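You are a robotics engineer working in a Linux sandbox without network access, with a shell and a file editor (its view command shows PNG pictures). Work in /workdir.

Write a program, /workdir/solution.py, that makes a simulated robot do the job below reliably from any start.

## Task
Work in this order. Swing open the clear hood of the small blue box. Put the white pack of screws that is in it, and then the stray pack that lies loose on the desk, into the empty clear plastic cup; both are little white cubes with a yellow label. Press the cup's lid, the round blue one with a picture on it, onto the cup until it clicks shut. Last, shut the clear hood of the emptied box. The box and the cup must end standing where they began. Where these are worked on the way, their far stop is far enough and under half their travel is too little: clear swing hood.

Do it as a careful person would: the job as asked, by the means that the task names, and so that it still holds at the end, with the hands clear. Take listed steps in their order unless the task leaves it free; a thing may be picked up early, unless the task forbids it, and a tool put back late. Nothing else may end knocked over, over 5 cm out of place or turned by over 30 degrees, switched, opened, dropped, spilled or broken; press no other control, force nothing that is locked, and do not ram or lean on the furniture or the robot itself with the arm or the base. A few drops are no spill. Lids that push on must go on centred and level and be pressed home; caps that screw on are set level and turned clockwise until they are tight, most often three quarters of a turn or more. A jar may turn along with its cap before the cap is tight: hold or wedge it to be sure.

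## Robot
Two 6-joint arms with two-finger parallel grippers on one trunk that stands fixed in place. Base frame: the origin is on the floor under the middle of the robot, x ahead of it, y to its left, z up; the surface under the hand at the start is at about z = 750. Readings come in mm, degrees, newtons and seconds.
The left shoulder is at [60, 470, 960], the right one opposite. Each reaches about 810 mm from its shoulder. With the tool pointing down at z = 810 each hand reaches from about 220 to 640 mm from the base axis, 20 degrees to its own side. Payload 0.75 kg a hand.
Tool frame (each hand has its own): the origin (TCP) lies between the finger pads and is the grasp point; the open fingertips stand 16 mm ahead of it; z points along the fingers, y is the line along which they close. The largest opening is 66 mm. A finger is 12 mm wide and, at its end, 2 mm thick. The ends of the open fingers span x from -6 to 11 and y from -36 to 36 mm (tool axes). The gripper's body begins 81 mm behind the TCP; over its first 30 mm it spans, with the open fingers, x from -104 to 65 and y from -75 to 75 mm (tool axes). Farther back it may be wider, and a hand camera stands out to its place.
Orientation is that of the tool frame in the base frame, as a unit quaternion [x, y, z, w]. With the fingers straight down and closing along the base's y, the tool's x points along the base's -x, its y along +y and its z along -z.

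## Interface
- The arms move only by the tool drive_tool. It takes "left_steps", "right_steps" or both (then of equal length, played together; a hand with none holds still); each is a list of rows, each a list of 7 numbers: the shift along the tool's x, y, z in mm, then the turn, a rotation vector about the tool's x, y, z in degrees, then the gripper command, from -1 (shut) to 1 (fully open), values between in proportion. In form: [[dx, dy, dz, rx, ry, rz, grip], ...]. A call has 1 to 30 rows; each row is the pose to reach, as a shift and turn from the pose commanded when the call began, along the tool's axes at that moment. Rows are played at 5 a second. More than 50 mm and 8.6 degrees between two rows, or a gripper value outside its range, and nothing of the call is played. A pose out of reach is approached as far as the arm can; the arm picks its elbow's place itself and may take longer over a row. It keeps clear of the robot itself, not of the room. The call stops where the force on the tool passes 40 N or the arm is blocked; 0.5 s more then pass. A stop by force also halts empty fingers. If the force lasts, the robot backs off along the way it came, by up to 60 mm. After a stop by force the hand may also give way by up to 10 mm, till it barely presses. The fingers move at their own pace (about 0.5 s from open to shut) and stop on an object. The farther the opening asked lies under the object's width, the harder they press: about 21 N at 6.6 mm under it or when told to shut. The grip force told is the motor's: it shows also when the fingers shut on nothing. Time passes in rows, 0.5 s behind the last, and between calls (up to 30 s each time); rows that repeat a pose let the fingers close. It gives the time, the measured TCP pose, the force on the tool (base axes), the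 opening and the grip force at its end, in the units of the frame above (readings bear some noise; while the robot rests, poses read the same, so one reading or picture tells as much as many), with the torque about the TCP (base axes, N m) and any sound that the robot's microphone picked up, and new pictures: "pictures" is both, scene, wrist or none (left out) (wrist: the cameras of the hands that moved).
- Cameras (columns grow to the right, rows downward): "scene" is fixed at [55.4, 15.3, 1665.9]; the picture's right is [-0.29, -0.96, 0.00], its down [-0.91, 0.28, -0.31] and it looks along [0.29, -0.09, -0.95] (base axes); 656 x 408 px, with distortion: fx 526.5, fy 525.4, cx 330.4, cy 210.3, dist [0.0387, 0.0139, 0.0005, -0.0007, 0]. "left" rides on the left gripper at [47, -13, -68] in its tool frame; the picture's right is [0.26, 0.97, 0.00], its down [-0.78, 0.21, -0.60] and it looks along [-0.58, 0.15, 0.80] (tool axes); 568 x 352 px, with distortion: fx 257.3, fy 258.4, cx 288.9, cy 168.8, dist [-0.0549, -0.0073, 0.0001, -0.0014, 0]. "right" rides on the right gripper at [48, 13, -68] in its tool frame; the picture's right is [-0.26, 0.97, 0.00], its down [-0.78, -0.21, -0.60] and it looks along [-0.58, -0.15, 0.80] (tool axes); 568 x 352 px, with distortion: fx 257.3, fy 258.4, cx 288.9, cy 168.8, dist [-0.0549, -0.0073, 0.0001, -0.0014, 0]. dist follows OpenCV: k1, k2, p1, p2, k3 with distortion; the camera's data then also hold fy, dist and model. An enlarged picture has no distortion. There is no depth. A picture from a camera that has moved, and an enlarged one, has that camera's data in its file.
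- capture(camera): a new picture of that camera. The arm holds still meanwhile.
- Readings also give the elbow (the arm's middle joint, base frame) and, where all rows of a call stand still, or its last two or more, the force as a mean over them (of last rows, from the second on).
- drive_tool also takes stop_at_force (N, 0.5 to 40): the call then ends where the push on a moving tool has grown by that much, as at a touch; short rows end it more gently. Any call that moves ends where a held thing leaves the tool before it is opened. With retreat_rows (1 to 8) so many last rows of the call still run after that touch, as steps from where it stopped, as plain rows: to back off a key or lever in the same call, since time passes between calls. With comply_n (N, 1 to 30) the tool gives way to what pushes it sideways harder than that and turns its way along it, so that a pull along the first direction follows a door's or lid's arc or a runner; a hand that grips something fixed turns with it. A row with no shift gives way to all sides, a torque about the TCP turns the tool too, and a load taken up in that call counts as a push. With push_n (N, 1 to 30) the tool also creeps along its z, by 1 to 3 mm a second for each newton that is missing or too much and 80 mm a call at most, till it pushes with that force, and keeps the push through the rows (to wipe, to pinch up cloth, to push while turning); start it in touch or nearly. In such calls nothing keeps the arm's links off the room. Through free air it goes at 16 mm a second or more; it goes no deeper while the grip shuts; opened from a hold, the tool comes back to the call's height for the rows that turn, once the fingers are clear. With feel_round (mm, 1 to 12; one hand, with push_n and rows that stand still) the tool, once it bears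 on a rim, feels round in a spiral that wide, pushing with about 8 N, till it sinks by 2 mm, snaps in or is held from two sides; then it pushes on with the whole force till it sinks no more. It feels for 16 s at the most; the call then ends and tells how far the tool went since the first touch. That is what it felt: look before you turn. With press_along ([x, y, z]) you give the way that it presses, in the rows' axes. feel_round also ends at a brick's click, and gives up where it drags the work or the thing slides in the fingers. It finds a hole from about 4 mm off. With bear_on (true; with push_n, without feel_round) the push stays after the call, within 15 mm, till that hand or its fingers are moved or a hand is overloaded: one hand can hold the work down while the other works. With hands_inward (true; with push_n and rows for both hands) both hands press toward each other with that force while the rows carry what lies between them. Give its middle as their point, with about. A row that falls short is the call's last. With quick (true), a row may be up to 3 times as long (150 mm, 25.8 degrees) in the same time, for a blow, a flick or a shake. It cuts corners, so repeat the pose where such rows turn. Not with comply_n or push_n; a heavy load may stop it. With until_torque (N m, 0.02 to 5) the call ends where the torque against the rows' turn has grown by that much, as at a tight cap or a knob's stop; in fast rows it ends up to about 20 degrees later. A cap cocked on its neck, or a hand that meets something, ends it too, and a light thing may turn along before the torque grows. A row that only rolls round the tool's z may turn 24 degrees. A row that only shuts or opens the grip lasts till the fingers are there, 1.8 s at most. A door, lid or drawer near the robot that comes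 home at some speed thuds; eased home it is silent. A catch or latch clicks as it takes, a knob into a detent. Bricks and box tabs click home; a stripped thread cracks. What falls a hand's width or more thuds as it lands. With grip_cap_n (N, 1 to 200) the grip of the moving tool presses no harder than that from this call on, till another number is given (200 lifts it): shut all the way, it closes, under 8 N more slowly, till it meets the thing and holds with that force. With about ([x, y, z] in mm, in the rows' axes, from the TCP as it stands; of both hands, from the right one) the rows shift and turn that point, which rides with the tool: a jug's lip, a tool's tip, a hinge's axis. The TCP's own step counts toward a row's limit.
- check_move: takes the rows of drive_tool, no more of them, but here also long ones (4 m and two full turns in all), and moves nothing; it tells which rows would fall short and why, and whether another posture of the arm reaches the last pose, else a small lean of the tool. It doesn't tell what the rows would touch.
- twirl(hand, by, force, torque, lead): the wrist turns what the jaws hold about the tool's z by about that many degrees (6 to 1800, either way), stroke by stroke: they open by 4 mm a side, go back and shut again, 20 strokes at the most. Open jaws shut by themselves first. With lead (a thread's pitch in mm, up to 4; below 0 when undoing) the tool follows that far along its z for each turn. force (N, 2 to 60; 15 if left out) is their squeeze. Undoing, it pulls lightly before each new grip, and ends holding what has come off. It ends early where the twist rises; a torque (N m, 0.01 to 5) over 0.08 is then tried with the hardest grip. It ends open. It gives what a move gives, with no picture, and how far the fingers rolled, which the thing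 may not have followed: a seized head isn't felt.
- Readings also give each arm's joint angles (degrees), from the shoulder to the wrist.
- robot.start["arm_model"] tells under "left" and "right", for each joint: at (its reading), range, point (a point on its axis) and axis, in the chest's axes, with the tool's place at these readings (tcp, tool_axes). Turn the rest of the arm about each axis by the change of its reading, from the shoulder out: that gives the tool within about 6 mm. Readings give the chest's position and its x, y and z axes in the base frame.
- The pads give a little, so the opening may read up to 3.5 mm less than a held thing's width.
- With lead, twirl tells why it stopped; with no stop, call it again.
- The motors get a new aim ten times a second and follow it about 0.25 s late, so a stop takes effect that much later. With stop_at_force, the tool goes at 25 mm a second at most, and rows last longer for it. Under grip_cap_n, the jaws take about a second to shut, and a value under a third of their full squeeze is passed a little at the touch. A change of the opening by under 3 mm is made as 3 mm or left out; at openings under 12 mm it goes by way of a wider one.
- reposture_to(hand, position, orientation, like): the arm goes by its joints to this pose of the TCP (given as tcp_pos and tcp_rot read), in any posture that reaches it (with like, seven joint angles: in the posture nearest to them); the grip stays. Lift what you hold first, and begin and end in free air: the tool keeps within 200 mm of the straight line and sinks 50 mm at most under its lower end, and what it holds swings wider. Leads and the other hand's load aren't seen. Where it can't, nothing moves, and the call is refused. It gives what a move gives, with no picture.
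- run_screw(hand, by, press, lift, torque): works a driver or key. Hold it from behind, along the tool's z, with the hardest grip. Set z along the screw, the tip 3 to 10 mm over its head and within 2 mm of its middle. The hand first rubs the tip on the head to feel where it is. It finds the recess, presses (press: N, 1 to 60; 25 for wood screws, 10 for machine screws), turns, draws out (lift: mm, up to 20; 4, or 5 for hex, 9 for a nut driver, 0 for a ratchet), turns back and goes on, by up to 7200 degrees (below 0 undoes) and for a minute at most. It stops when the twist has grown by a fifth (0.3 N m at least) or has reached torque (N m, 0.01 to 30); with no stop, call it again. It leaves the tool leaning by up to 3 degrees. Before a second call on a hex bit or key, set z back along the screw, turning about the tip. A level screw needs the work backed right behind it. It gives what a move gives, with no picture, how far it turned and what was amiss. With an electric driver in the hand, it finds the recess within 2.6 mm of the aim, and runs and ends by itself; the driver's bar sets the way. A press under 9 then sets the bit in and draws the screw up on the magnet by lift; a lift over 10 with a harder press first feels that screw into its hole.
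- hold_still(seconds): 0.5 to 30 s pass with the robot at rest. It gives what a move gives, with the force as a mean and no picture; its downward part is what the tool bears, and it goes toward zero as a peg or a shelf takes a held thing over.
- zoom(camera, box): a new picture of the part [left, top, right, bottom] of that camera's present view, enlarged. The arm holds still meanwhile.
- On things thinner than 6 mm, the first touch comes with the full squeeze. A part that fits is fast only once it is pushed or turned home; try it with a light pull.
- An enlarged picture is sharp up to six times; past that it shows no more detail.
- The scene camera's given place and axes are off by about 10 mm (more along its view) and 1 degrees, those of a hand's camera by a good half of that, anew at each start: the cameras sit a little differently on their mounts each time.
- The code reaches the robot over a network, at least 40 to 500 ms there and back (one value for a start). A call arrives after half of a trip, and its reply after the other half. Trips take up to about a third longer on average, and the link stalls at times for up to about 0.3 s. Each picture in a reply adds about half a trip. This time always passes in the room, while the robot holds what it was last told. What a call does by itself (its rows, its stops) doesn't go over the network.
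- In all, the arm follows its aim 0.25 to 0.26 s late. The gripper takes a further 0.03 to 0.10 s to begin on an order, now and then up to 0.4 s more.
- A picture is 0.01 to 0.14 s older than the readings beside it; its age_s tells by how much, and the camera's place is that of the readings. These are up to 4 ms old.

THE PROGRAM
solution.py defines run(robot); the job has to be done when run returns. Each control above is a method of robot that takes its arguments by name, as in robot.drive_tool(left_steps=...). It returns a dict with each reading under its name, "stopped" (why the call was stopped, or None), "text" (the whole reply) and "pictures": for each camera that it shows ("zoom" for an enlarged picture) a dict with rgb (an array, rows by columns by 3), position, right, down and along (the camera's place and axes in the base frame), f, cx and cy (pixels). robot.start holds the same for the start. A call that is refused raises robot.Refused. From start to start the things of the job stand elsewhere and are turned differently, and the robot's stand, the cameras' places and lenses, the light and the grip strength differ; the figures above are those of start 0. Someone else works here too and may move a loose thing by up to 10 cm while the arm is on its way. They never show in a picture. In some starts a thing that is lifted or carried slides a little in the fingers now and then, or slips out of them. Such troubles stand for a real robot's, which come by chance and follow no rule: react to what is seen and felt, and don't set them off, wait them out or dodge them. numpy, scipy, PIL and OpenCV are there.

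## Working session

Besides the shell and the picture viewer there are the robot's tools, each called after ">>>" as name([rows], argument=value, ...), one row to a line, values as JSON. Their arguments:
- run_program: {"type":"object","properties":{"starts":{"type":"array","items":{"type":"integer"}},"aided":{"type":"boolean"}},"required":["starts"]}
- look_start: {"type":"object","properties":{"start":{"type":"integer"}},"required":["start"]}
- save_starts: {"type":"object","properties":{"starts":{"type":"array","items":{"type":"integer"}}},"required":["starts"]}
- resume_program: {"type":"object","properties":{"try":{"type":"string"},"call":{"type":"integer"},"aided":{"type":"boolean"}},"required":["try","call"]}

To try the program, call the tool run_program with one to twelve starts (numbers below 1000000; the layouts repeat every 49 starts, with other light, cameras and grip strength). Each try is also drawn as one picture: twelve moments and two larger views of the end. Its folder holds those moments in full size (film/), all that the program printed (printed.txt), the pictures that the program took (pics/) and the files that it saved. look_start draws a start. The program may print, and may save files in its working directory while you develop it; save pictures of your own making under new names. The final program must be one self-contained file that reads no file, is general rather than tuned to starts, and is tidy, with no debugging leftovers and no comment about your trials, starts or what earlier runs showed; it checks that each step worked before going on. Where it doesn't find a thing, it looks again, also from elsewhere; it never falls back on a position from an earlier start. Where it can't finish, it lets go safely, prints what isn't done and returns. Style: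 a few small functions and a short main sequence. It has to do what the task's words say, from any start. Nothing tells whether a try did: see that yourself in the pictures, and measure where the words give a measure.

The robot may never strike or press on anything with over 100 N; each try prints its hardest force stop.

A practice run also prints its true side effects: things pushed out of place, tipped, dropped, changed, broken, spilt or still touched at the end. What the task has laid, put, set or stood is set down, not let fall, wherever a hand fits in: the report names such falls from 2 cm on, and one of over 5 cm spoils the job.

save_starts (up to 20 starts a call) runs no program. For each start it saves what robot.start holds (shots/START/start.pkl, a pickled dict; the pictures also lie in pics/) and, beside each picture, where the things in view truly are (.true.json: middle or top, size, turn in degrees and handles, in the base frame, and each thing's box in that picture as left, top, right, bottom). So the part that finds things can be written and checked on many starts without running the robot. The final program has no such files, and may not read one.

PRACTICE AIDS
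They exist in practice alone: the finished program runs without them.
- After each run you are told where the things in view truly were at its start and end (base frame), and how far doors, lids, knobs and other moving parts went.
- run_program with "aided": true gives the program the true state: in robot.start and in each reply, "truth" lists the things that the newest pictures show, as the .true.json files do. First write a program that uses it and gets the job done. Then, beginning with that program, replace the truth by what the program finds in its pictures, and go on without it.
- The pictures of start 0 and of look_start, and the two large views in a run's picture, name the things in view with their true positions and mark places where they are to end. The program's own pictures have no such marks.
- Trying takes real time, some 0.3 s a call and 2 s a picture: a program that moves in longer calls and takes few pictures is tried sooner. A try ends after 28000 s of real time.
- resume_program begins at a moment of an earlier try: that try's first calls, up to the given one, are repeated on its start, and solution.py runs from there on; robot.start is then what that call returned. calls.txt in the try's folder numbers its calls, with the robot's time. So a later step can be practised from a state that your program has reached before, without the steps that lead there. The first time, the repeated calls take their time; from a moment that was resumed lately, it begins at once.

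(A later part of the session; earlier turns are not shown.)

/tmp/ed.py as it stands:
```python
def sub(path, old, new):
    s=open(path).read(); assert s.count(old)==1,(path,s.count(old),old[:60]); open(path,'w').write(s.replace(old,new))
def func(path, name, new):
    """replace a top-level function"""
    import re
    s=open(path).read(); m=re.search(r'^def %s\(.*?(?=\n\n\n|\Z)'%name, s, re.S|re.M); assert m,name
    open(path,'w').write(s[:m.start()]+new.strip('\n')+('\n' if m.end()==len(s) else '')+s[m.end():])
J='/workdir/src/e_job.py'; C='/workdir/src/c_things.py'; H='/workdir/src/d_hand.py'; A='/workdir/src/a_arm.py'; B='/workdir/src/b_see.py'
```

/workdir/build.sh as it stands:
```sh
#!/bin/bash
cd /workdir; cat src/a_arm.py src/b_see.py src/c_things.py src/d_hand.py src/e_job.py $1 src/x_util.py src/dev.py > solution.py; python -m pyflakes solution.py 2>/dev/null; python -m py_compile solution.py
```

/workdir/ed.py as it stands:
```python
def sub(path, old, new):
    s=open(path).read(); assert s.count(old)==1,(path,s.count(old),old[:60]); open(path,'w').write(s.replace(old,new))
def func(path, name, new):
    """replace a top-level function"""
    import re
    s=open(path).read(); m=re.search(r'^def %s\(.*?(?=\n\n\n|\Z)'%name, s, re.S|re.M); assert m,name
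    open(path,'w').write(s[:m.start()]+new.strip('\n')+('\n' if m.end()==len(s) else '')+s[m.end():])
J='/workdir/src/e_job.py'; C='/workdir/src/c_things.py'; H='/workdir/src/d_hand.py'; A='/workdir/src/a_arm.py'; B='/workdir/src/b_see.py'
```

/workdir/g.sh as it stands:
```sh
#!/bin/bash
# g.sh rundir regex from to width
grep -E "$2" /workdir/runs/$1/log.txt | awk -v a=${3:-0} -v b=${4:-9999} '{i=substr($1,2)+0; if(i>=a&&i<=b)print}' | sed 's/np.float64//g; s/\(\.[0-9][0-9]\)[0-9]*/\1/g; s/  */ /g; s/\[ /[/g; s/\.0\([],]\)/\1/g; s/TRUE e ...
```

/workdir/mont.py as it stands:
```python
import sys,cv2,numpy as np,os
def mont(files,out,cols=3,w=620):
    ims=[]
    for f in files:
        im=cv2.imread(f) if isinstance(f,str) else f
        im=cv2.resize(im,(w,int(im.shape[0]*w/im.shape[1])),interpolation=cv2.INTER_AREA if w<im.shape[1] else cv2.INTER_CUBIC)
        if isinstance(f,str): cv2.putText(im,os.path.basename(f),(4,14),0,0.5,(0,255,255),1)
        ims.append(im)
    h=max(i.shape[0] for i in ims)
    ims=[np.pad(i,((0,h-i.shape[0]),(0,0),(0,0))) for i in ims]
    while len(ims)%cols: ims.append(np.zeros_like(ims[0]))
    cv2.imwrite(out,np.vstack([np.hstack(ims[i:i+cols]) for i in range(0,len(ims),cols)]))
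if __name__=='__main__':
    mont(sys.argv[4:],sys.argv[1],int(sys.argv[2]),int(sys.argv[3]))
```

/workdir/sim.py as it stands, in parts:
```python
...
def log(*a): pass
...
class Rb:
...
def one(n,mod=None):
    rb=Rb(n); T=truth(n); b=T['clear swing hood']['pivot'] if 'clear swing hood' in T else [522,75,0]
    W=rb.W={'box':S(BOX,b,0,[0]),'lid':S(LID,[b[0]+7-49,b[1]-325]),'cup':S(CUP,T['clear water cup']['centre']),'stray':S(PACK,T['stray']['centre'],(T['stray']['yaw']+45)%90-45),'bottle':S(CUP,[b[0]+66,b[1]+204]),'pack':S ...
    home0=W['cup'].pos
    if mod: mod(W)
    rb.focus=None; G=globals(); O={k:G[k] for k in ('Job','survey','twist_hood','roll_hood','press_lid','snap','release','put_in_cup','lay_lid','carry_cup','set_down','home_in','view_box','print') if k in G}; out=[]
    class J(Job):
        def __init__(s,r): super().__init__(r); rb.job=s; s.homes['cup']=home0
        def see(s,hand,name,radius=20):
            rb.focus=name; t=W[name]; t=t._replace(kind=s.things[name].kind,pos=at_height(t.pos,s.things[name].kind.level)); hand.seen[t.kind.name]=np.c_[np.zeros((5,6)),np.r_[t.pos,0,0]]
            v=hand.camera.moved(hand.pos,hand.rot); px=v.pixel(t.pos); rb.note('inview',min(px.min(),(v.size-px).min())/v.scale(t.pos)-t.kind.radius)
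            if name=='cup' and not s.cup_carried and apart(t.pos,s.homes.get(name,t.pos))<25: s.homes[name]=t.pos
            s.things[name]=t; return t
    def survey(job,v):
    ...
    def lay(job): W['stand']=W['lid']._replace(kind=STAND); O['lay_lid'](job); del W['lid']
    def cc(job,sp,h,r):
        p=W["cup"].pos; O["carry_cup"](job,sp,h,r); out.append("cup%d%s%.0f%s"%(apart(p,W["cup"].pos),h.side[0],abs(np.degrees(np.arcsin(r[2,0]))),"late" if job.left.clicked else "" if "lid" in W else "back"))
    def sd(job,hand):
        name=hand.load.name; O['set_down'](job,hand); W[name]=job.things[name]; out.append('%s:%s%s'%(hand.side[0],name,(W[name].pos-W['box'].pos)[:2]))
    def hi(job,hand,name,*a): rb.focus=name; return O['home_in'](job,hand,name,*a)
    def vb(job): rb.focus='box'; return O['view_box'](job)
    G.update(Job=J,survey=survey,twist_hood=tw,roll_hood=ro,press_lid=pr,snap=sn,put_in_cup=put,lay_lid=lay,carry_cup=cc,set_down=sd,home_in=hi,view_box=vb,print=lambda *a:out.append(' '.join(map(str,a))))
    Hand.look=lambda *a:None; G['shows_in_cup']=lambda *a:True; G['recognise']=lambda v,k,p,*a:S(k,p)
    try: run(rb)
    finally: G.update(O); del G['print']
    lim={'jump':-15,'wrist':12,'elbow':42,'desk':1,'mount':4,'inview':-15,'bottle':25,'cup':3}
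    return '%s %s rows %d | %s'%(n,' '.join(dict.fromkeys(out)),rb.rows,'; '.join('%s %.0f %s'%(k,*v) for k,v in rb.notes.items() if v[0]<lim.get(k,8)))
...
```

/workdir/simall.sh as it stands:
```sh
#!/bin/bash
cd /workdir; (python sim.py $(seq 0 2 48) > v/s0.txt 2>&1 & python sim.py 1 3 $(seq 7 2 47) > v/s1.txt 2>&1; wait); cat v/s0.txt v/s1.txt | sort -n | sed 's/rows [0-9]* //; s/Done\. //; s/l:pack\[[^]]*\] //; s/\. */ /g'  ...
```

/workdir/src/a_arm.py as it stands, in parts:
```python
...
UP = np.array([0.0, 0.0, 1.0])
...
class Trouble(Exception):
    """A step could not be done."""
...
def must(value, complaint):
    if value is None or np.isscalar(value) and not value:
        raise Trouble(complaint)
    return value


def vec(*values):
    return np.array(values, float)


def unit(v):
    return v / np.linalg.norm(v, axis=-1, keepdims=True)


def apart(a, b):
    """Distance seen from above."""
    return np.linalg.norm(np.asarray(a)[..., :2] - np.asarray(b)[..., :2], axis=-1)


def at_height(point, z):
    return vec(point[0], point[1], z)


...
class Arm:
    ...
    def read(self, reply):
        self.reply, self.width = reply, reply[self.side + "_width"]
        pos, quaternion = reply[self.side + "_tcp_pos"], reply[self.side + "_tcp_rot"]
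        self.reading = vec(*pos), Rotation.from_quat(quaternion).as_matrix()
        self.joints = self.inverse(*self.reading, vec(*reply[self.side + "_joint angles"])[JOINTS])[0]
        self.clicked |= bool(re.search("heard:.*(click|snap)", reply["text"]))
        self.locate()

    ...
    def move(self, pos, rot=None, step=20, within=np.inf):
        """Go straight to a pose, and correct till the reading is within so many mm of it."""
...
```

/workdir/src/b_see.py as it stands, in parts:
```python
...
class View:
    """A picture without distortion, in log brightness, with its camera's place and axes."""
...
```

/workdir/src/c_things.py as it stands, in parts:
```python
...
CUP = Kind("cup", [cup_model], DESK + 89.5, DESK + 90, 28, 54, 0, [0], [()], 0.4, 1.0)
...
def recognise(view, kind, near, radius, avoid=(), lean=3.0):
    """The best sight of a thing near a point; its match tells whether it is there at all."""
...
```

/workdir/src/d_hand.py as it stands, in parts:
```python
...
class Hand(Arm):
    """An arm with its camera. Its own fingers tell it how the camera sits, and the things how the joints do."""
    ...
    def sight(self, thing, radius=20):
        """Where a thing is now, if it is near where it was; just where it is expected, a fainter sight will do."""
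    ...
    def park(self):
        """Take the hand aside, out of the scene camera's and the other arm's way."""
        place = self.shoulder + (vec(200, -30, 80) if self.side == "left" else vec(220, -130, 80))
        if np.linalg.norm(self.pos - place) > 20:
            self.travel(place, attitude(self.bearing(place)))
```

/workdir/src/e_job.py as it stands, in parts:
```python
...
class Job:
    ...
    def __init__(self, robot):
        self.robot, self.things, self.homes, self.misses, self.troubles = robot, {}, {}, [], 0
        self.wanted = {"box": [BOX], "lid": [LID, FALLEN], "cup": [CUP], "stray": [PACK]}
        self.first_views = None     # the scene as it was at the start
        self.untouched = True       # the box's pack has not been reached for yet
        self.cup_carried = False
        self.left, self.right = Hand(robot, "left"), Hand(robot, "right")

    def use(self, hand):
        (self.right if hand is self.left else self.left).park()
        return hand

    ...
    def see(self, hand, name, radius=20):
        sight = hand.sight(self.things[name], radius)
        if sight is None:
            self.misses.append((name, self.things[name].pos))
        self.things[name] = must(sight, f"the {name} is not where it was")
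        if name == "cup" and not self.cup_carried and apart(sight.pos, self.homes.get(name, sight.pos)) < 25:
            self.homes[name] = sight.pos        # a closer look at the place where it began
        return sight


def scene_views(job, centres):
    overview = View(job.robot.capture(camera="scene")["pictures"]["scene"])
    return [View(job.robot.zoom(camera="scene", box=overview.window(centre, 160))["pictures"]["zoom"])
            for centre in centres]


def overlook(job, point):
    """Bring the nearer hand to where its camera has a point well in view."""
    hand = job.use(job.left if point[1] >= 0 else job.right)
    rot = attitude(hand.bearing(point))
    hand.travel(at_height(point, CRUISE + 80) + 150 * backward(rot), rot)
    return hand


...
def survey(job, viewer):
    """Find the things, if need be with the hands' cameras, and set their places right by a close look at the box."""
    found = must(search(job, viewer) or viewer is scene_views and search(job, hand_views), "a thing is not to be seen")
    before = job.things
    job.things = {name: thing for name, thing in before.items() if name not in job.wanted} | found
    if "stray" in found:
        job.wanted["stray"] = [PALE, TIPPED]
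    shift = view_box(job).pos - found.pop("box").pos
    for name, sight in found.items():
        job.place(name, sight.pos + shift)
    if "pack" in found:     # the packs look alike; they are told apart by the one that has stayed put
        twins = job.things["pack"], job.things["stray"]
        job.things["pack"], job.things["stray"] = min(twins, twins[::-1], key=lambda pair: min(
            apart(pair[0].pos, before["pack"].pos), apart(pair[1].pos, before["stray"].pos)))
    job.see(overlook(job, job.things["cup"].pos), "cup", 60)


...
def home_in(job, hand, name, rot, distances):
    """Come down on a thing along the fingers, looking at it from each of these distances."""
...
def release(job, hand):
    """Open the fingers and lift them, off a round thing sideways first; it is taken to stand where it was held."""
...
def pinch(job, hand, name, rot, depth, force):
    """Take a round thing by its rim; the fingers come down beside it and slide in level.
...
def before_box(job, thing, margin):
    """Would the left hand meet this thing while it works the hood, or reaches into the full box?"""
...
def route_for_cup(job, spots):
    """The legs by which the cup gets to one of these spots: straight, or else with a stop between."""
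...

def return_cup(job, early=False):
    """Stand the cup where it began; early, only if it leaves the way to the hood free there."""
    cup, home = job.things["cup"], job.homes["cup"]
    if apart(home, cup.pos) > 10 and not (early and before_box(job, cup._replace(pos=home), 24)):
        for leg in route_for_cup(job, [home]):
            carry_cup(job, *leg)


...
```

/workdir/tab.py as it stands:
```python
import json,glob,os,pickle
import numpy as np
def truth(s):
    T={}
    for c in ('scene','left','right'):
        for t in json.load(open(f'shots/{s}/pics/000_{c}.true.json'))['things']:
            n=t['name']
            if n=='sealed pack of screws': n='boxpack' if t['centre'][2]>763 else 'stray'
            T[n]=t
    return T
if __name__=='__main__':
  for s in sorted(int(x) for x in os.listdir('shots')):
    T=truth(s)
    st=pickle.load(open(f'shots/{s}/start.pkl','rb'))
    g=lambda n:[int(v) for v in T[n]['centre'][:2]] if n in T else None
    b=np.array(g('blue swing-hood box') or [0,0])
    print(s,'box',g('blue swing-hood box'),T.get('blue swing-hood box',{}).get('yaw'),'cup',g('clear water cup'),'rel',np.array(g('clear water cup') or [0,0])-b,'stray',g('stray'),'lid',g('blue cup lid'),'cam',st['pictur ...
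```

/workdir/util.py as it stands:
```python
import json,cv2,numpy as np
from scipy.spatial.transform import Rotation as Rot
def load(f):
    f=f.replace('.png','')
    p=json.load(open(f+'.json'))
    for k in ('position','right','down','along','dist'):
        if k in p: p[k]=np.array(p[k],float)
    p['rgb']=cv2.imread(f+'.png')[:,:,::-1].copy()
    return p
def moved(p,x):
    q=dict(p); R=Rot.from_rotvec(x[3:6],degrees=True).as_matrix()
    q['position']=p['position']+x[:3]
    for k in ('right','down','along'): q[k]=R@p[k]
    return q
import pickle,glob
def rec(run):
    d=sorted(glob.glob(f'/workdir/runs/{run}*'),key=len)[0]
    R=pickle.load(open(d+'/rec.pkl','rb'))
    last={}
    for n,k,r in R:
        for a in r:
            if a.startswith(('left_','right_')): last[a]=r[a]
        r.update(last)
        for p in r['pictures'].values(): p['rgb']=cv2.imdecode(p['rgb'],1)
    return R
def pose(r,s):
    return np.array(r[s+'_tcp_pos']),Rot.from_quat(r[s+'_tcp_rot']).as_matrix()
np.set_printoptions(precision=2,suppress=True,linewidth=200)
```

```bash
cd /workdir && python - <<'E'
exec(open('/workdir/ed.py').read())
sub(J,'''        self.cup_carried = False
''','')
sub(J,'''        if name == "cup" and not self.cup_carried and apart(sight.pos, self.homes.get(name, sight.pos)) < 25:
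            self.homes[name] = sight.pos        # a closer look at the place where it began
''','')
sub(J,'''    job.see(overlook(job, job.things["cup"].pos), "cup", 60)
''','''    job.homes.setdefault("cup", job.see(overlook(job, job.things["cup"].pos), "cup", 60).pos)
''')
func(J,'carry_cup','''
def carry_cup(job, spot, hand, rot, measured=False):
    """Carry the cup low to a spot. The hands differ a little about places, so a measured way is kept as it is."""
    before, cup = job.things["cup"], pinch(job, job.use(hand), "cup", rot, 10, 8)
    start = hand.pos
    way = at_height(spot - (before if measured and apart(before.pos, cup.pos) < 40 else cup).pos, 0)
    hand.move(start + 15 * UP, rot, 5)
    hand.move(start + way + 15 * UP, rot, 10)
    hand.move(start + way, rot, 4)
    release(job, hand)
    must(apart(home_in(job, hand, "cup", rot, [55]).pos, cup.pos + way) < 15, "the cup is not where it was set")
''')
func(J,'return_cup','''
def way_home(job):
    """The way from the cup to where it began, measured in the scene camera if that shows it both now and then."""
    job.use(job.left).park()
    cup = job.things["cup"]
    way = job.homes["cup"] - cup.pos
    now = recognise(scene_views(job, [cup.pos])[0], cup.kind, cup.pos, 80, lean=0.7)
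    then = max((recognise(view, CUP, now.pos + way, 45, lean=0.7) for view in job.first_views),
               key=lambda sight: sight.match)
    log('way home', way, then.pos - now.pos, now.match, then.match) #DBG
    return at_height(then.pos - now.pos if all(s.match > s.kind.least for s in (now, then)) else way, 0)


def return_cup(job, early=False):
    """Stand the cup where it began; early, only if it leaves the way to the hood free there."""
    for _ in range(4):
        cup = job.things["cup"]
        home = cup.pos + way_home(job)
        if apart(home, cup.pos) < 15 or early and before_box(job, cup._replace(pos=home), 24):
            return
        carry_cup(job, *route_for_cup(job, [home])[0], measured=True)
    raise Trouble("the cup does not get back to where it began")
''')
S='/workdir/sim.py'
sub(S,'''            if name=='cup' and not s.cup_carried and apart(t.pos,s.homes.get(name,t.pos))<25: s.homes[name]=t.pos
''','')
sub(S,"def cc(job,sp,h,r):","def cc(job,sp,h,r,**k):")
sub(S,'O["carry_cup"](job,sp,h,r)','O["carry_cup"](job,sp,h,r,**k)')
sub(S,"    Hand.look=lambda *a:None;","    G['way_home']=lambda job:(job.use(job.left).park(),at_height(job.homes['cup']-job.things['cup'].pos,0))[1]\n    Hand.look=lambda *a:None;")
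E
timeout 560 ./simall.sh | head -24; grep -c Done v/s0.txt v/s1.txt; grep Trouble v/s0.txt v/s1.txt | cut -c1-200
```

```text
0 cup181r20 cup113r0late cup107l0late | elbow 41 bring_cup/cc/carry_cup
1 cup72r0 cup71r0late | 
2 cup60r10 r:stray[-150 -380 ] cup60r10late | 
3 | elbow 38 shut_cup/lay/lay_lid
6 | elbow 40 put/put_in_cup/take_pack
10 cup34r0 cup34r0back | 
11 cup110r0 cup109r0late | elbow 42 put/put_in_cup/take_pack
15 cup97r0 cup97r0late | 
20 cup51r10 cup51r10late | 
22 cup102r10 cup102r10late | elbow 41 return_cup/cc/carry_cup
24 cup102r30 cup102r30back | 
26 cup143l0 cup143l0late | elbow 39 return_cup/cc/carry_cup
27 cup215r20 cup215r20late | 
29 r:stray[-130 -400 ] | desk -9 put_in_cup/move_pack/take_pack
31 cup168l10 cup168l10late | elbow 42 return_cup/cc/carry_cup
33 cup57l0 cup57l0late | elbow 39 return_cup/cc/carry_cup; stray 4 release/grip/grip
36 cup68r0 cup68r0late | jump -20 hi/home_in/travel; elbow 26 cc/carry_cup/release
37 r:stray[-150 -280 ] | 
38 cup153l0 r:stray[-130 -240 ] cup153l0late | 
39 cup74l0 cup74l0late | 
40 cup22r0 cup21r0late | 
41 cup113l0 cup113l0late | lid 7 put/put_in_cup/take_pack
44 cup115r20 cup115r20late | 
46 cup39r0 r:stray[ -50 -200 ] cup38r0late | 
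v/s0.txt:25
v/s1.txt:23
```

```bash
cd /workdir && cat > t29.py <<'E'
"""re-recognition of the cup in the first scene views from a start up to 35 mm off"""
from dv import *
import glob,json,re
rng=np.random.default_rng(0)
for d in sorted(glob.glob('runs/04[56]_*')):
    Z=[z for z in sorted(glob.glob(d+'/pics/*_zoom.png'))][:8]; V=[View(load(z)) for z in Z]
    C=[vec(x,y,800) for y in (200,0,-200,-400) for x in (290,490)]
    lid=max((recognise(v,LID,c,145,(),.7) for v,c in zip(V,C)),key=lambda s:s.match); box=max((recognise(v,BOX,c,145,[lid],.7) for v,c in zip(V[1:6:2],C[1:6:2])),key=lambda s:s.match)
    cup=max((recognise(v,CUP,c,145,[lid,box],.7) for v,c in zip(V,C)),key=lambda s:s.match); out=[]
    t=time.time()
    for k in range(4):
        w=35*unit(at_height(lid.pos-cup.pos,0)) if k==0 else at_height(rng.normal(0,15,2),0)
        s=max((recognise(v,CUP,cup.pos+w,45,lean=.7) for v in V),key=lambda s:s.match); out.append('%.1f/%.2f'%(apart(s.pos,cup.pos),s.match))
    print(d[-4:],'%.2f lid %.0f'%(cup.match,apart(lid.pos,cup.pos)),*out,'%.1fs'%((time.time()-t)/4),flush=True)
E
timeout 570 python t29.py
```

```text
1041 0.68 lid 185 0.0/0.68 0.0/0.68 0.0/0.68 0.0/0.68 0.4s
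1054 0.68 lid 231 0.1/0.69 0.1/0.69 0.1/0.69 0.1/0.69 0.4s
1057 0.77 lid 180 0.0/0.77 0.0/0.77 0.0/0.77 0.0/0.77 0.4s
1063 0.69 lid 137 0.1/0.69 0.1/0.69 0.1/0.69 0.1/0.69 0.4s
1071 0.62 lid 243 0.2/0.63 0.1/0.63 0.1/0.63 0.1/0.63 0.4s
1072 0.71 lid 135 0.0/0.71 0.0/0.71 0.0/0.71 0.0/0.71 0.4s
1074 0.59 lid 212 0.0/0.59 0.0/0.59 0.0/0.59 0.0/0.59 0.4s
1076 0.64 lid 236 0.1/0.64 0.0/0.64 0.0/0.64 0.0/0.64 0.4s
1078 0.57 lid 363 0.0/0.57 0.0/0.57 0.0/0.57 0.1/0.57 0.4s
1079 0.67 lid 251 0.0/0.67 0.0/0.67 0.0/0.67 0.0/0.67 0.4s
1080 0.70 lid 246 0.2/0.70 0.2/0.70 0.2/0.70 0.2/0.70 0.4s
1081 0.66 lid 308 0.0/0.66 0.0/0.66 0.0/0.66 0.0/0.66 0.4s
1082 0.73 lid 90 0.2/0.73 0.2/0.73 0.2/0.73 0.2/0.73 0.4s
1084 0.68 lid 122 0.0/0.68 0.0/0.68 0.0/0.68 0.0/0.68 0.4s
1085 0.62 lid 136 0.0/0.61 0.0/0.61 0.0/0.61 0.0/0.61 0.4s
1086 0.73 lid 120 0.0/0.73 0.0/0.73 0.0/0.73 0.0/0.73 0.4s
1087 0.73 lid 101 0.2/0.73 0.2/0.73 0.2/0.73 0.2/0.73 0.4s
1088 0.63 lid 253 0.0/0.63 0.0/0.63 0.0/0.63 0.0/0.63 0.4s
1089 0.71 lid 326 0.0/0.71 0.0/0.71 0.0/0.71 0.0/0.71 0.4s
1091 0.72 lid 150 0.0/0.72 0.0/0.72 0.0/0.72 0.0/0.72 0.4s
```

```bash
cd /workdir && grep -n "way_home\|measured\|1.5 \* UP" src/e_job.py && sed -i 's/python -m pyflakes solution.py 2>\/dev\/null; //' build.sh && ./build.sh && wc -l solution.py && cat au.py | head -40 && ls runs | tail -3
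```

```text
145:    """A point measured from the middle of the hood's axis."""
517:def carry_cup(job, spot, hand, rot, measured=False):
518:    """Carry the cup low to a spot. The hands differ a little about places, so a measured way is kept as it is."""
521:    way = at_height(spot - (before if measured and apart(before.pos, cup.pos) < 40 else cup).pos, 0)
555:def way_home(job):
556:    """The way from the cup to where it began, measured in the scene camera if that shows it both now and then."""
571:        home = cup.pos + way_home(job)
574:        carry_cup(job, *route_for_cup(job, [home])[0], measured=True)
604:    hand.move(hand.pos + 1.5 * UP)      # let go under load, the lid could spring off
1384 solution.py
"""audit of aided runs: python au.py 031"""
import sys,glob,re,pickle,os,numpy as np
for d in sorted(sum((glob.glob(f'/workdir/runs/{p}*') for p in sys.argv[1:]),[])):
    R=pickle.load(open(d+'/rec.pkl','rb')); log=open(d+'/log.txt').read()
    lift=0; tilt={}; last={}; first={}; ev=[]
    for i,(n,k,r) in enumerate(R):
        for t in r.get('truth') or []:
            nm=t['name']
            if nm=='blue swing-hood box': lift=max(lift,t['centre'][2]-772)
            if nm in('blue swing-hood box','clear water cup','white talc bottle','large water bottle','blue cup lid'):
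                tilt[nm]=max(tilt.get(nm,0),t.get('tilt',0)); last[nm]=t; first.setdefault(nm,t)
        s=re.search(r'heard:(.*)',r['text'])
        if s: ev.append(f"{i}:"+' '.join(re.findall('click|snap|thud|crack|knock|[a-z]{5,}',s[1])[:2]))
        if r.get('stopped') and 'left the tool' not in r['stopped']: ev.append(f"{i}:STOP")
    off={k.split()[-1] if 'bottle' not in k else k.split()[1]:int(np.linalg.norm(np.subtract(last[k]['centre'],first[k]['centre'])[:2])) for k in last if 'lid' not in k}
    errs=[]
    for m in re.finditer(r'\] lid (\[[^\]]*\]).*',log):
        c=re.search(r"'cup', \[([^\]]*)\]",m[0]); l=re.search(r"'lid', \[([^\]]*)\], (\d+)",m[0])
        if c and l: errs.append((np.subtract(eval(l[1]),eval(c[1])).astype(int).tolist(),int(l[2])))
    pr=re.findall(r'\] press (\d+)',log)
    print(os.path.basename(d),'lift',lift,'tilt',{k.split()[-1] if 'bottle' not in k else k.split()[1]:v for k,v in tilt.items() if v>1},'off',{k:v for k,v in off.items() if v>1},'lid',errs,'press',pr[-1:],ev,re.findall(r'\[(\d+)\] TROUBLE ([^\[]*)',log))
049_start1086
050_start1086
051_start1086
```

>>> run_program(starts=[1089,1129,1151,1153,1154,1163,1165,1086], aided=true)

```text
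start 1089: the program ran to its end; ended at 720 s after 391 calls; force stops 0; side effects: none; picture: runs/052_start1089/film.png
truly, at the start (base frame, mm): clear swing hood middle [468.0, 75.0, 803.0], turned to -0.0 degrees (shut 0.0, open 72.0); sealed pack of screws middle [467.0, 75.0, 765.0], turned -90.0 degrees; clear water cup middle [303.0, 45.0, 795.0], turned 68.0 degrees; sealed pack of screws middle [318.0, -281.0, 761.0], turned -119.0 degrees; blue cup lid middle [430.0, -250.0, 863.0], turned -90.0 degrees; blue bottle cap middle [538.0, 279.0, 1061.0], turned -50.0 degrees; white talc bottle middle [430.0, -250.0, 803.0], turned -90.0 degrees; large water bottle middle [538.0, 279.0, 907.0], turned -50.0 degrees; blue swing-hood box middle [479.0, 75.0, 772.0], turned -90.0 degrees; loudspeaker module middle [534.0, -168.0, 755.0], turned -87.0 degrees; white phone battery middle [583.0, -146.0, 755.0], turned -87.0 degrees; opened grey phone middle [597.0, -145.0, 753.0], turned -87.0 degrees; used tissue wad middle [596.0, -201.0, 753.0]; red precision screwdriver middle [609.0, -46.0, 754.0], turned -131.0 degrees; black main board middle [647.0, -142.0, 755.0], turned -87.0 degrees; steel wristwatch middle [732.0, 63.0, 899.0], turned -62.0 degrees
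truly, at the end (base frame, mm): clear swing hood middle [466.0, 75.0, 803.0], turned to -0.0 degrees (shut 0.0, open 72.0); sealed pack of screws middle [306.0, 50.0, 780.0], turned 140.0 degrees; clear water cup middle [306.0, 50.0, 795.0], turned 63.0 degrees; sealed pack of screws middle [306.0, 49.0, 802.0], turned 144.0 degrees; blue bottle cap middle [538.0, 279.0, 1061.0], turned -50.0 degrees; large water bottle middle [538.0, 279.0, 907.0], turned -50.0 degrees; black head mount plate middle [524.0, -494.0, 758.0], turned -86.0 degrees; short side strap middle [522.0, -459.0, 757.0]; black head strap middle [568.0, -496.0, 759.0]; light blue taped cable middle [536.0, -653.0, 713.0]; white talc bottle cap middle [430.0, -250.0, 855.0], turned -90.0 degrees; blue cup lid middle [306.0, 50.0, 840.0], turned -41.0 degrees
truly, parts that move: clear swing hood turns from 0 (shut) to 72 (open) degrees: -0 at the start, -0 to 72 on the way, -0 at the end; watch bracelet end turns from 0 (shut) to 100 (open) degrees: -0 at the start, -0 to -0 on the way, -0 at the end; warmer switch slides from 0 (shut) to 16 (open) mm: -0 at the start, -0 to -0 on the way, -0 at the end
Trouble: the lid does not click
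Done.

start 1129: the program ran to its end; ended at 1302 s after 512 calls; force stops 0; side effects: none; picture: runs/052_start1129/film.png
truly, at the start (base frame, mm): clear swing hood middle [468.0, 75.0, 803.0], turned to -0.0 degrees (shut 0.0, open 72.0); sealed pack of screws middle [467.0, 75.0, 765.0], turned -90.0 degrees; clear water cup middle [437.0, -6.0, 795.0], turned 179.0 degrees; sealed pack of screws middle [379.0, -285.0, 761.0], turned -128.0 degrees; blue bottle cap middle [538.0, 279.0, 1061.0], turned -50.0 degrees; blue cup lid middle [430.0, -250.0, 863.0], turned -90.0 degrees; large water bottle middle [538.0, 279.0, 907.0], turned -50.0 degrees; blue swing-hood box middle [479.0, 75.0, 772.0], turned -90.0 degrees; white talc bottle middle [430.0, -250.0, 803.0], turned -90.0 degrees; loudspeaker module middle [534.0, -168.0, 755.0], turned -87.0 degrees; red precision screwdriver middle [609.0, -46.0, 754.0], turned -131.0 degrees; steel wristwatch middle [732.0, 63.0, 899.0], turned -62.0 degrees; white phone battery middle [583.0, -146.0, 755.0], turned -87.0 degrees; small black screwdriver middle [654.0, 43.0, 753.0], turned 58.0 degrees; opened grey phone middle [597.0, -145.0, 753.0], turned -87.0 degrees; used tissue wad middle [596.0, -201.0, 753.0]
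truly, at the end (base frame, mm): clear swing hood middle [472.0, 74.0, 797.0], turned to 72.0 degrees (shut 0.0, open 72.0); sealed pack of screws middle [430.0, -56.0, 782.0], turned -34.0 degrees; clear water cup middle [431.0, -56.0, 795.0], turned -176.0 degrees; sealed pack of screws middle [379.0, -285.0, 761.0], turned -128.0 degrees; blue bottle cap middle [538.0, 279.0, 1061.0], turned -50.0 degrees; large water bottle middle [538.0, 279.0, 907.0], turned -50.0 degrees; black head mount plate middle [524.0, -494.0, 758.0], turned -86.0 degrees; short side strap middle [522.0, -459.0, 757.0]; black head strap middle [568.0, -496.0, 759.0]; light blue taped cable middle [536.0, -653.0, 713.0]; blue cup lid middle [430.0, -250.0, 863.0], turned -90.0 degrees; white talc bottle cap middle [430.0, -250.0, 855.0], turned -90.0 degrees
truly, parts that move: clear swing hood turns from 0 (shut) to 72 (open) degrees: -0 at the start, -0 to 72 on the way, 72 at the end; watch bracelet end turns from 0 (shut) to 100 (open) degrees: -0 at the start, -0 to -0 on the way, -0 at the end; blue phone power key slides from 0 (shut) to 1 (open) mm: -0 at the start, -0 to -0 on the way, -0 at the end
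The stray does not show.
Trouble: the pack is not in the cup
The pack does not show.
Trouble: the pack is not where it was
The pack does not show.
Trouble: the pack is not where it was
Trouble: the pack is not where it was
The pack does not show.
Trouble: the pack is not where it was
Trouble: the pack is not where it was
Not done: put the box's pack into the cup, put the stray pack into the cup, press the lid onto the cup, bring the cup back, shut the hood, leave the cup where it began

start 1151: the program ran to its end; ended at 603 s after 294 calls; force stops 0; side effects: none; picture: runs/052_start1151/film.png
truly, at the start (base frame, mm): clear swing hood middle [518.0, 75.0, 803.0], turned to -0.0 degrees (shut 0.0, open 72.0); sealed pack of screws middle [517.0, 75.0, 765.0], turned -90.0 degrees; clear water cup middle [566.0, -44.0, 795.0], turned -1.0 degrees; sealed pack of screws middle [282.0, -263.0, 761.0], turned -31.0 degrees; blue cup lid middle [480.0, -250.0, 863.0], turned -90.0 degrees; white talc bottle middle [480.0, -250.0, 803.0], turned -90.0 degrees; large water bottle middle [588.0, 279.0, 907.0], turned -50.0 degrees; blue swing-hood box middle [529.0, 75.0, 772.0], turned -90.0 degrees; loudspeaker module middle [584.0, -168.0, 755.0], turned -87.0 degrees; white phone battery middle [633.0, -146.0, 755.0], turned -87.0 degrees
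truly, at the end (base frame, mm): clear swing hood middle [518.0, 78.0, 803.0], turned to -0.0 degrees (shut 0.0, open 72.0); sealed pack of screws middle [565.0, -42.0, 780.0], turned -136.0 degrees; clear water cup middle [565.0, -42.0, 795.0], turned 2.0 degrees; large water bottle middle [588.0, 279.0, 907.0], turned -50.0 degrees; black head mount plate middle [574.0, -495.0, 758.0], turned -86.0 degrees; short side strap middle [572.0, -459.0, 757.0]; white talc bottle cap middle [480.0, -250.0, 855.0], turned -90.0 degrees
truly, parts that move: clear swing hood turns from 0 (shut) to 72 (open) degrees: -0 at the start, -0 to 72 on the way, -0 at the end; watch bracelet end turns from 0 (shut) to 100 (open) degrees: -0 at the start, -0 to -0 on the way, -0 at the end
Done.

start 1153: the program ran to its end; ended at 886 s after 398 calls; force stops 0; side effects: none; picture: runs/052_start1153/film.png
truly, at the start (base frame, mm): clear swing hood middle [518.0, 125.0, 803.0], turned to -0.0 degrees (shut 0.0, open 72.0); sealed pack of screws middle [517.0, 125.0, 765.0], turned -90.0 degrees; clear water cup middle [405.0, 125.0, 795.0], turned 8.0 degrees; sealed pack of screws middle [253.0, -131.0, 761.0], turned -104.0 degrees; blue cup lid middle [480.0, -200.0, 863.0], turned -90.0 degrees; white talc bottle middle [480.0, -200.0, 803.0], turned -90.0 degrees; large water bottle middle [588.0, 329.0, 907.0], turned -50.0 degrees; loudspeaker module middle [584.0, -118.0, 755.0], turned -87.0 degrees; blue swing-hood box middle [529.0, 125.0, 772.0], turned -90.0 degrees; white phone battery middle [633.0, -96.0, 755.0], turned -87.0 degrees; opened grey phone middle [647.0, -95.0, 753.0], turned -87.0 degrees; red precision screwdriver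 middle [659.0, 4.0, 754.0], turned -131.0 degrees; used tissue wad middle [646.0, -151.0, 753.0]; black main board middle [696.0, -92.0, 755.0], turned -87.0 degrees
truly, at the end (base frame, mm): clear swing hood middle [521.0, 123.0, 803.0], turned to -0.0 degrees (shut 0.0, open 72.0); sealed pack of screws middle [404.0, 125.0, 780.0], turned 158.0 degrees; clear water cup middle [404.0, 126.0, 795.0], turned 18.0 degrees; large water bottle middle [588.0, 329.0, 907.0], turned -50.0 degrees; blue cup lid middle [404.0, 126.0, 840.0], turned -50.0 degrees; black head mount plate middle [574.0, -445.0, 758.0], turned -86.0 degrees; light blue taped cable middle [586.0, -603.0, 713.0]
truly, parts that move: clear swing hood turns from 0 (shut) to 72 (open) degrees: -0 at the start, -0 to 72 on the way, -0 at the end; watch bracelet end turns from 0 (shut) to 100 (open) degrees: -0 at the start, -0 to -0 on the way, -0 at the end
Trouble: the cup is not where it was
The pack does not show.
Trouble: the pack is not where it was
Done.

start 1154: the program ran to its end; ended at 1175 s after 520 calls; force stops 1, the hardest at 40 N; side effects: water cup was pushed out of place; hood box was pushed out of place; picture: runs/052_start1154/film.png
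truly, at the start (base frame, mm): clear swing hood middle [468.0, 75.0, 803.0], turned to -0.0 degrees (shut 0.0, open 72.0); sealed pack of screws middle [467.0, 75.0, 765.0], turned -90.0 degrees; clear water cup middle [366.0, 63.0, 795.0], turned -132.0 degrees; sealed pack of screws middle [352.0, -82.0, 761.0], turned 132.0 degrees; blue cup lid middle [430.0, -250.0, 863.0], turned -90.0 degrees; blue bottle cap middle [538.0, 279.0, 1061.0], turned -50.0 degrees; white talc bottle middle [430.0, -250.0, 803.0], turned -90.0 degrees; large water bottle middle [538.0, 279.0, 907.0], turned -50.0 degrees; loudspeaker module middle [534.0, -168.0, 755.0], turned -87.0 degrees; white phone battery middle [583.0, -146.0, 755.0], turned -87.0 degrees; blue swing-hood box middle [479.0, 75.0, 772.0], turned -90.0 degrees; opened grey phone middle [597.0, -145.0, 753.0], turned -87.0 degrees; used tissue wad middle [596.0, -201.0, 753.0]; red precision screwdriver middle [609.0, -46.0, 754.0], turned -131.0 degrees; black main board middle [647.0, -142.0, 755.0], turned -87.0 degrees; green main board middle [616.0, -300.0, 755.0], turned 112.0 degrees
truly, at the end (base frame, mm): clear swing hood middle [544.0, 66.0, 797.0], turned to 72.0 degrees (shut 0.0, open 72.0); sealed pack of screws middle [426.0, -135.0, 781.0], turned -169.0 degrees; clear water cup middle [425.0, -135.0, 795.0], turned -130.0 degrees; sealed pack of screws middle [427.0, -134.0, 803.0], turned -102.0 degrees; blue bottle cap middle [538.0, 279.0, 1061.0], turned -50.0 degrees; large water bottle middle [538.0, 279.0, 907.0], turned -50.0 degrees; black head mount plate middle [524.0, -494.0, 758.0], turned -86.0 degrees; short side strap middle [522.0, -459.0, 757.0]; black head strap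 middle [568.0, -496.0, 759.0]; white talc bottle cap middle [430.0, -250.0, 855.0], turned -90.0 degrees; light blue taped cable middle [536.0, -653.0, 713.0]; white talc bottle middle [430.0, -250.0, 803.0], turned -90.0 degrees
truly, parts that move: clear swing hood turns from 0 (shut) to 72 (open) degrees: -0 at the start, -0 to 72 on the way, 72 at the end; warmer switch slides from 0 (shut) to 16 (open) mm: -0 at the start, -0 to -0 on the way, -0 at the end; watch bracelet end turns from 0 (shut) to 100 (open) degrees: -0 at the start, -0 to -0 on the way, -0 at the end
Trouble: the lid does not click
Trouble: the lid is not in the fingers
Trouble: the lid is not in the fingers
Trouble: the lid is not in the fingers
Trouble: the lid is not in the fingers
Trouble: the lid is not in the fingers
Not done: press the lid onto the cup, bring the cup back, shut the hood, leave the cup where it began

start 1163: the program ran to its end; ended at 657 s after 291 calls; force stops 0; side effects: none; picture: runs/052_start1163/film.png
truly, at the start (base frame, mm): clear swing hood middle [518.0, 75.0, 803.0], turned to -0.0 degrees (shut 0.0, open 72.0); sealed pack of screws middle [517.0, 75.0, 765.0], turned -90.0 degrees; clear water cup middle [404.0, -4.0, 795.0], turned 136.0 degrees; sealed pack of screws middle [393.0, -276.0, 761.0], turned 57.0 degrees; blue cup lid middle [480.0, -250.0, 863.0], turned -90.0 degrees; white talc bottle middle [480.0, -250.0, 803.0], turned -90.0 degrees; large water bottle middle [588.0, 279.0, 907.0], turned -50.0 degrees; blue swing-hood box middle [529.0, 75.0, 772.0], turned -90.0 degrees; loudspeaker module middle [584.0, -168.0, 755.0], turned -87.0 degrees; white phone battery middle [633.0, -146.0, 755.0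], turned -87.0 degrees; opened grey phone middle [647.0, -145.0, 753.0], turned -87.0 degrees; used tissue wad middle [646.0, -201.0, 753.0]; red precision screwdriver middle [659.0, -46.0, 754.0], turned -131.0 degrees
truly, at the end (base frame, mm): clear swing hood middle [521.0, 75.0, 803.0], turned to -0.0 degrees (shut 0.0, open 72.0); sealed pack of screws middle [404.0, -2.0, 780.0], turned 134.0 degrees; large water bottle middle [588.0, 279.0, 907.0], turned -50.0 degrees; black head mount plate middle [574.0, -494.0, 758.0], turned -86.0 degrees; short side strap middle [572.0, -459.0, 757.0]; white talc bottle cap middle [480.0, -250.0, 855.0], turned -90.0 degrees
truly, parts that move: clear swing hood turns from 0 (shut) to 72 (open) degrees: -0 at the start, -0 to 72 on the way, -0 at the end; watch bracelet end turns from 0 (shut) to 100 (open) degrees: -0 at the start, -0 to -0 on the way, -0 at the end
Done.

start 1165: the program ran to its end; ended at 796 s after 389 calls; force stops 1, the hardest at 40 N; side effects: none; picture: runs/052_start1165/film.png
truly, at the start (base frame, mm): clear swing hood middle [518.0, 125.0, 803.0], turned to -0.0 degrees (shut 0.0, open 72.0); sealed pack of screws middle [517.0, 125.0, 765.0], turned -90.0 degrees; clear water cup middle [398.0, 132.0, 795.0], turned -132.0 degrees; sealed pack of screws middle [434.0, -133.0, 761.0], turned 80.0 degrees; blue cup lid middle [480.0, -200.0, 863.0], turned -90.0 degrees; white talc bottle middle [480.0, -200.0, 803.0], turned -90.0 degrees; blue bottle cap middle [588.0, 329.0, 1061.0], turned -50.0 degrees; large water bottle middle [588.0, 329.0, 907.0], turned -50.0 degrees; blue swing-hood box middle [529.0, 125.0, 772.0], turned -90.0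 degrees
truly, at the end (base frame, mm): clear swing hood middle [511.0, 128.0, 803.0], turned to -0.0 degrees (shut 0.0, open 72.0); sealed pack of screws middle [397.0, 129.0, 780.0], turned -116.0 degrees; clear water cup middle [397.0, 130.0, 795.0], turned -129.0 degrees; sealed pack of screws middle [399.0, 130.0, 802.0], turned 64.0 degrees; blue bottle cap middle [588.0, 329.0, 1061.0], turned -50.0 degrees; large water bottle middle [588.0, 329.0, 907.0], turned -50.0 degrees; blue cup lid middle [397.0, 130.0, 840.0], turned -20.0 degrees; black head mount plate middle [574.0, -445.0, 758.0], turned -86.0 degrees
truly, parts that move: clear swing hood turns from 0 (shut) to 72 (open) degrees: -0 at the start, -0 to 72 on the way, -0 at the end; watch bracelet end turns from 0 (shut) to 100 (open) degrees: -0 at the start, -0 to -0 on the way, -0 at the end
Trouble: the right arm was stopped: stopped in row 3 (right hand): the force on the tool passed its limit at 40 N (the readings are from after the stop); the commanded pose is now the measured one
Done.

start 1086: the program ran to its end; ended at 564 s after 278 calls; force stops 0; side effects: none; picture: runs/052_start1086/film.png
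truly, at the start (base frame, mm): clear swing hood middle [518.0, 125.0, 803.0], turned to -0.0 degrees (shut 0.0, open 72.0); sealed pack of screws middle [517.0, 125.0, 765.0], turned -90.0 degrees; clear water cup middle [430.0, -89.0, 795.0], turned 37.0 degrees; sealed pack of screws middle [324.0, -119.0, 761.0], turned -154.0 degrees; blue cup lid middle [480.0, -200.0, 863.0], turned -90.0 degrees; blue swing-hood box middle [529.0, 125.0, 772.0], turned -90.0 degrees; large water bottle middle [588.0, 329.0, 907.0], turned -50.0 degrees; white talc bottle middle [480.0, -200.0, 803.0], turned -90.0 degrees; red precision screwdriver middle [659.0, 4.0, 754.0], turned -131.0 degrees
truly, at the end (base frame, mm): clear swing hood middle [521.0, 121.0, 803.0], turned to -0.0 degrees (shut 0.0, open 72.0); sealed pack of screws middle [429.0, -88.0, 803.0], turned -139.0 degrees; clear water cup middle [427.0, -91.0, 795.0], turned 32.0 degrees; large water bottle middle [588.0, 329.0, 907.0], turned -50.0 degrees; black head mount plate middle [574.0, -445.0, 758.0], turned -86.0 degrees; light blue taped cable middle [586.0, -603.0, 713.0]
truly, parts that move: clear swing hood turns from 0 (shut) to 72 (open) degrees: -0 at the start, -0 to 72 on the way, -0 at the end; watch bracelet end turns from 0 (shut) to 100 (open) degrees: -0 at the start, -0 to -0 on the way, -0 at the end
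Trouble: the pack is not where it was
Done.
```

```bash
cd /workdir; python au.py 052 | cut -c1-420; for s in 1089 1154; do echo == $s; ./g.sh 052_start$s "\] (held|probe|lid |press|SOUND|TROUBLE|right grip)" 180 9999 170 | head -32; done
```

```text
052_start1086 lift 0 tilt {} off {'cup': 3, 'box': 4} lid [([0, 1, 47], 1)] press ['16'] ['226:snap', '267:click'] [('110', 'the pack is not where it was ')]
052_start1089 lift 0 tilt {'lid': 7} off {'cup': 5, 'box': 2} lid [([-2, -3, 48], 3), ([-1, 2, 49], 1)] press ['16'] ['312:snap', '354:click'] [('224', 'the lid does not click ')]
052_start1129 lift 0 tilt {'cup': 2} off {'cup': 50, 'box': 14} lid [] press [] [] [('201', 'the pack is not in the cup '), ('267', 'the pack is not where it was '), ('332', 'the pack is not where it was '), ('388', 'the pack is not where it was '), ('453', 'the pack is not where it was '), ('509', 'the pack is not where it was ')]
052_start1151 lift 0 tilt {'cup': 2, 'lid': 2} off {'cup': 2, 'box': 4} lid [([1, -1, 49], 0)] press ['12'] ['216:snap', '283:click'] []
052_start1153 lift 0 tilt {'cup': 3, 'lid': 2} off {'box': 3} lid [([-2, 1, 51], 1)] press ['19'] ['322:snap', '359:click'] [('128', 'the cup is not where it was '), ('199', 'the pack is not where it was ')]
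052_start1154 lift 0 tilt {'cup': 2, 'lid': 6} off {'cup': 206, 'box': 58} lid [([3, 1, 50], 0)] press ['31'] ['69:STOP'] [('260', 'the lid does not click '), ('300', 'the lid is not in the fingers '), ('341', 'the lid is not in the fingers '), ('408', 'the lid is not in the fingers '), ('449', 'the lid is not in the fingers '), ('516', 'the lid is not in the fingers ')]
052_start1163 lift 1.0 tilt {'cup': 3, 'lid': 3} off {'cup': 3, 'box': 3} lid [([-1, 2, 50], 0)] press ['8'] ['214:snap', '253:click'] []
052_start1165 lift 0 tilt {'cup': 2, 'lid': 11} off {'cup': 2, 'box': 7} lid [([2, 0, 51], 0), ([1, 1, 48], 0)] press ['19'] ['224:STOP', '314:snap', '353:click'] [('224', 'the right arm was stopped: stopped in row 3 (right hand): the force on the tool passed its limit at 40 N (the readings are from after the stop); the commanded pose is now the measured one ')]
== 1089
[192] right grip 0 16 -> 61.8 15.7
[197] held [4.5 1.6 8.9] [4.8 -0.3 7.1] [-0.1 -0.5 30.5] 0.87
[201] probe [-1.3 -2.2 -1.3] [-1. -0.8 9.9]
[202] lid [-1.5 -2.8 -0.3] [-0.6 -0.2 -7.9] 61.8 [('hood', 72, [464, 76, 788]), ('screws', [322, -61, 781], 6), ('cup', [322, -62, 795], 0), ('screws', [320, -60, 803], 6
[203] right grip 66.0 200 -> 66.0 0.0
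[213] press 4 [0.6 0.2 0.3] [2.7 6.3 11.5] [('screws', [320, -61, 803], 6), ('lid', [320, -66, 841], 5)]
[214] press 8 [0.6 0. 0.1] [-0.2 1.8 14.7] [('screws', [320, -61, 803], 5), ('lid', [320, -66, 841], 5)]
[215] press 12 [0.4 -0.3 -0.2] [3.9 7.3 18.7] [('screws', [320, -61, 802], 5), ('lid', [320, -66, 841], 5)]
[216] press 16 [0.2 -1.3 -0.4] [6.6 11.2 22.1] [('screws', [320, -61, 802], 5), ('lid', [319, -67, 841], 6)]
[217] press 19 [-0.5 -1.7 -0.7] [5.5 9.1 25.4] [('screws', [320, -62, 802], 5), ('lid', [319, -68, 841], 6)]
[218] press 22 [-0.1 -1.1 -0.7] [3.3 4.8 28.9] [('screws', [320, -62, 802], 5), ('lid', [319, -67, 840], 5)]
[219] press 25 [-0. -0.7 -0.8] [1.5 3.3 30.2] [('screws', [320, -61, 802], 6), ('lid', [319, -67, 840], 5)]
[220] press 27 [-0.9 -2.3 -0.5] [4.1 7.9 31.4] [('screws', [320, -62, 802], 5), ('lid', [318, -68, 840], 6)]
[221] press 29 [-1.3 -2.8 -0.7] [1.7 3.3 31. ] [('screws', [320, -63, 802], 5), ('lid', [318, -69, 840], 6)]
[222] press 31 [-1.1 -2.5 -0.8] [0.7 0.5 35.6] [('screws', [320, -63, 802], 5), ('lid', [318, -68, 840], 6)]
[224] TROUBLE the lid does not click [('hood', 72, [464, 76, 788]), ('screws', [321, -63, 781], 6), ('cup', [322, -63, 795], 0), ('screws', [320, -62, 803], 6), ('lid', [
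[262] right grip 0 16 -> 61.8 14.8
[268] right grip 66.0 200 -> 66.0 0.0
[289] right grip 0 16 -> 61.2 14.9
[294] held [1.3 1.9 14. ] [3.8 -0.2 11.3] [1.2 -1.6 29.7] 0.88
[298] probe [-0.1 -2.3 -2.5] [2.6 3.2 12.2]
[299] lid [-0.9 0.4 1.1] [2.9 3.7 -6.1] 60.8 [('hood', 72, [464, 76, 788]), ('screws', [322, -65, 781], 6), ('cup', [322, -66, 795], 0), ('screws', [320, -66, 803], 6), (
[300] right grip 66.0 200 -> 66.0 0.0
[309] press 4 [-0.4 -2. 0.2] [-5.6 -10.2 7. ] [('screws', [320, -66, 802], 6), ('lid', [321, -64, 841], 0)]
[310] press 8 [-0.2 -1.6 -0.1] [1.5 1.1 14.6] [('screws', [320, -66, 802], 6), ('lid', [321, -63, 841], 0)]
[311] press 12 [-0.4 -1.6 -0.3] [-2.5 -4.5 14.9] [('screws', [320, -66, 802], 6), ('lid', [321, -63, 840], 1)]
[312] SOUND heard: snap
[312] press 16 [0.2 -2.5 -1.4] [3.6 4.3 21.1] [('screws', [320, -65, 802], 6), ('lid', [322, -64, 840], 1)]
[354] SOUND heard: click
[377] right grip 0 8 -> 61.2 9.2
[381] right grip 66.0 200 -> 66.0 0.0
== 1154
[184] right grip 32.2 200 -> 32.2 0.1
[199] right grip 0 16 -> 25.2 14.6
[210] right grip 32.2 200 -> 32.2 0.0
[229] right grip 0 16 -> 61.6 14.8
[234] held [3.4 -0.6 7.2] [2.4 -1.9 6.4] [0.4 -0.9 45.2] 0.84
[240] probe [-0.7 -0.4 -1.1] [-1.3 -0.8 10.7]
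[241] lid [2.3 1.1 3.5] [-5.1 -4.9 -7.6] 61.6 [('hood', 72, [530, 66, 788]), ('screws', [428, -132, 781], 7), ('cup', [427, -132, 795], 0), ('screws', [428, -131, 803], 7
[242] right grip 66.0 200 -> 66.1 0.1
[249] press 4 [-0.2 2.7 0.9] [9.8 8.1 15.6] [('screws', [428, -130, 802], 7), ('lid', [430, -130, 841], 5)]
[250] press 8 [-2.3 0.3 0.9] [2.6 4.1 16.3] [('screws', [427, -132, 803], 6), ('lid', [428, -132, 841], 4)]
[251] press 12 [-1. 1. 0.4] [8. 8.2 20.6] [('screws', [428, -132, 802], 7), ('lid', [430, -131, 841], 5)]
[252] press 16 [-2.5 -0.1 0.5] [8.3 9. 24.5] [('screws', [427, -133, 802], 6), ('lid', [428, -133, 841], 4)]
[253] press 19 [-2.5 -0.6 0.5] [7.7 7.7 25.8] [('screws', [427, -133, 802], 6), ('lid', [428, -133, 841], 4)]
[254] press 22 [-2.4 -0.9 0.2] [10.9 10.5 28.7] [('screws', [427, -133, 802], 6), ('lid', [428, -133, 841], 4)]
[255] press 25 [-3.6 -1.8 0.1] [3.2 2.2 28.6] [('screws', [426, -134, 802], 6), ('lid', [427, -134, 841], 4)]
[256] press 27 [-2.2 -0.7 0.2] [9.9 8.3 34.7] [('screws', [426, -133, 802], 7), ('lid', [428, -133, 840], 5)]
[257] press 29 [-3. -1.3 2. ] [0.9 0.6 1.2] [('screws', [426, -134, 803], 6), ('lid', [428, -134, 842], 4)]
[258] press 31 [-1.9 -0.5 2.4] [-2.5 -1.2 2.7] [('screws', [427, -133, 803], 7), ('lid', [429, -133, 842], 6)]
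[260] TROUBLE the lid does not click [('hood', 72, [530, 66, 788]), ('screws', [426, -135, 781], 7), ('cup', [425, -135, 795], 0), ('screws', [427, -134, 803], 7), ('lid'
[300] right grip 0 16 -> 0.0 6.6
[300] TROUBLE the lid is not in the fingers [('hood', 72, [530, 66, 788]), ('screws', [426, -135, 781], 7), ('cup', [425, -135, 795], 0), ('screws', [427, -134, 803], 7),
[341] right grip 0 16 -> 0.0 5.9
[341] TROUBLE the lid is not in the fingers [('hood', 72, [530, 66, 788]), ('screws', [426, -135, 781], 7), ('cup', [425, -135, 795], 0), ('screws', [427, -134, 803], 7),
[408] right grip 0 16 -> 0.0 3.9
[408] TROUBLE the lid is not in the fingers [('hood', 72, [530, 66, 788]), ('screws', [426, -135, 781], 7), ('cup', [425, -135, 795], 0), ('screws', [427, -134, 803], 7),
[449] right grip 0 16 -> 0.0 7.8
[449] TROUBLE the lid is not in the fingers [('hood', 72, [530, 66, 788]), ('screws', [426, -135, 781], 7), ('cup', [425, -135, 795], 0), ('screws', [427, -134, 803], 7),
[516] right grip 0 16 -> 0.0 7.0
[516] TROUBLE the lid is not in the fingers [('hood', 72, [530, 66, 788]), ('screws', [426, -135, 781], 7), ('cup', [425, -135, 795], 0), ('screws', [427, -134, 803], 7),
```

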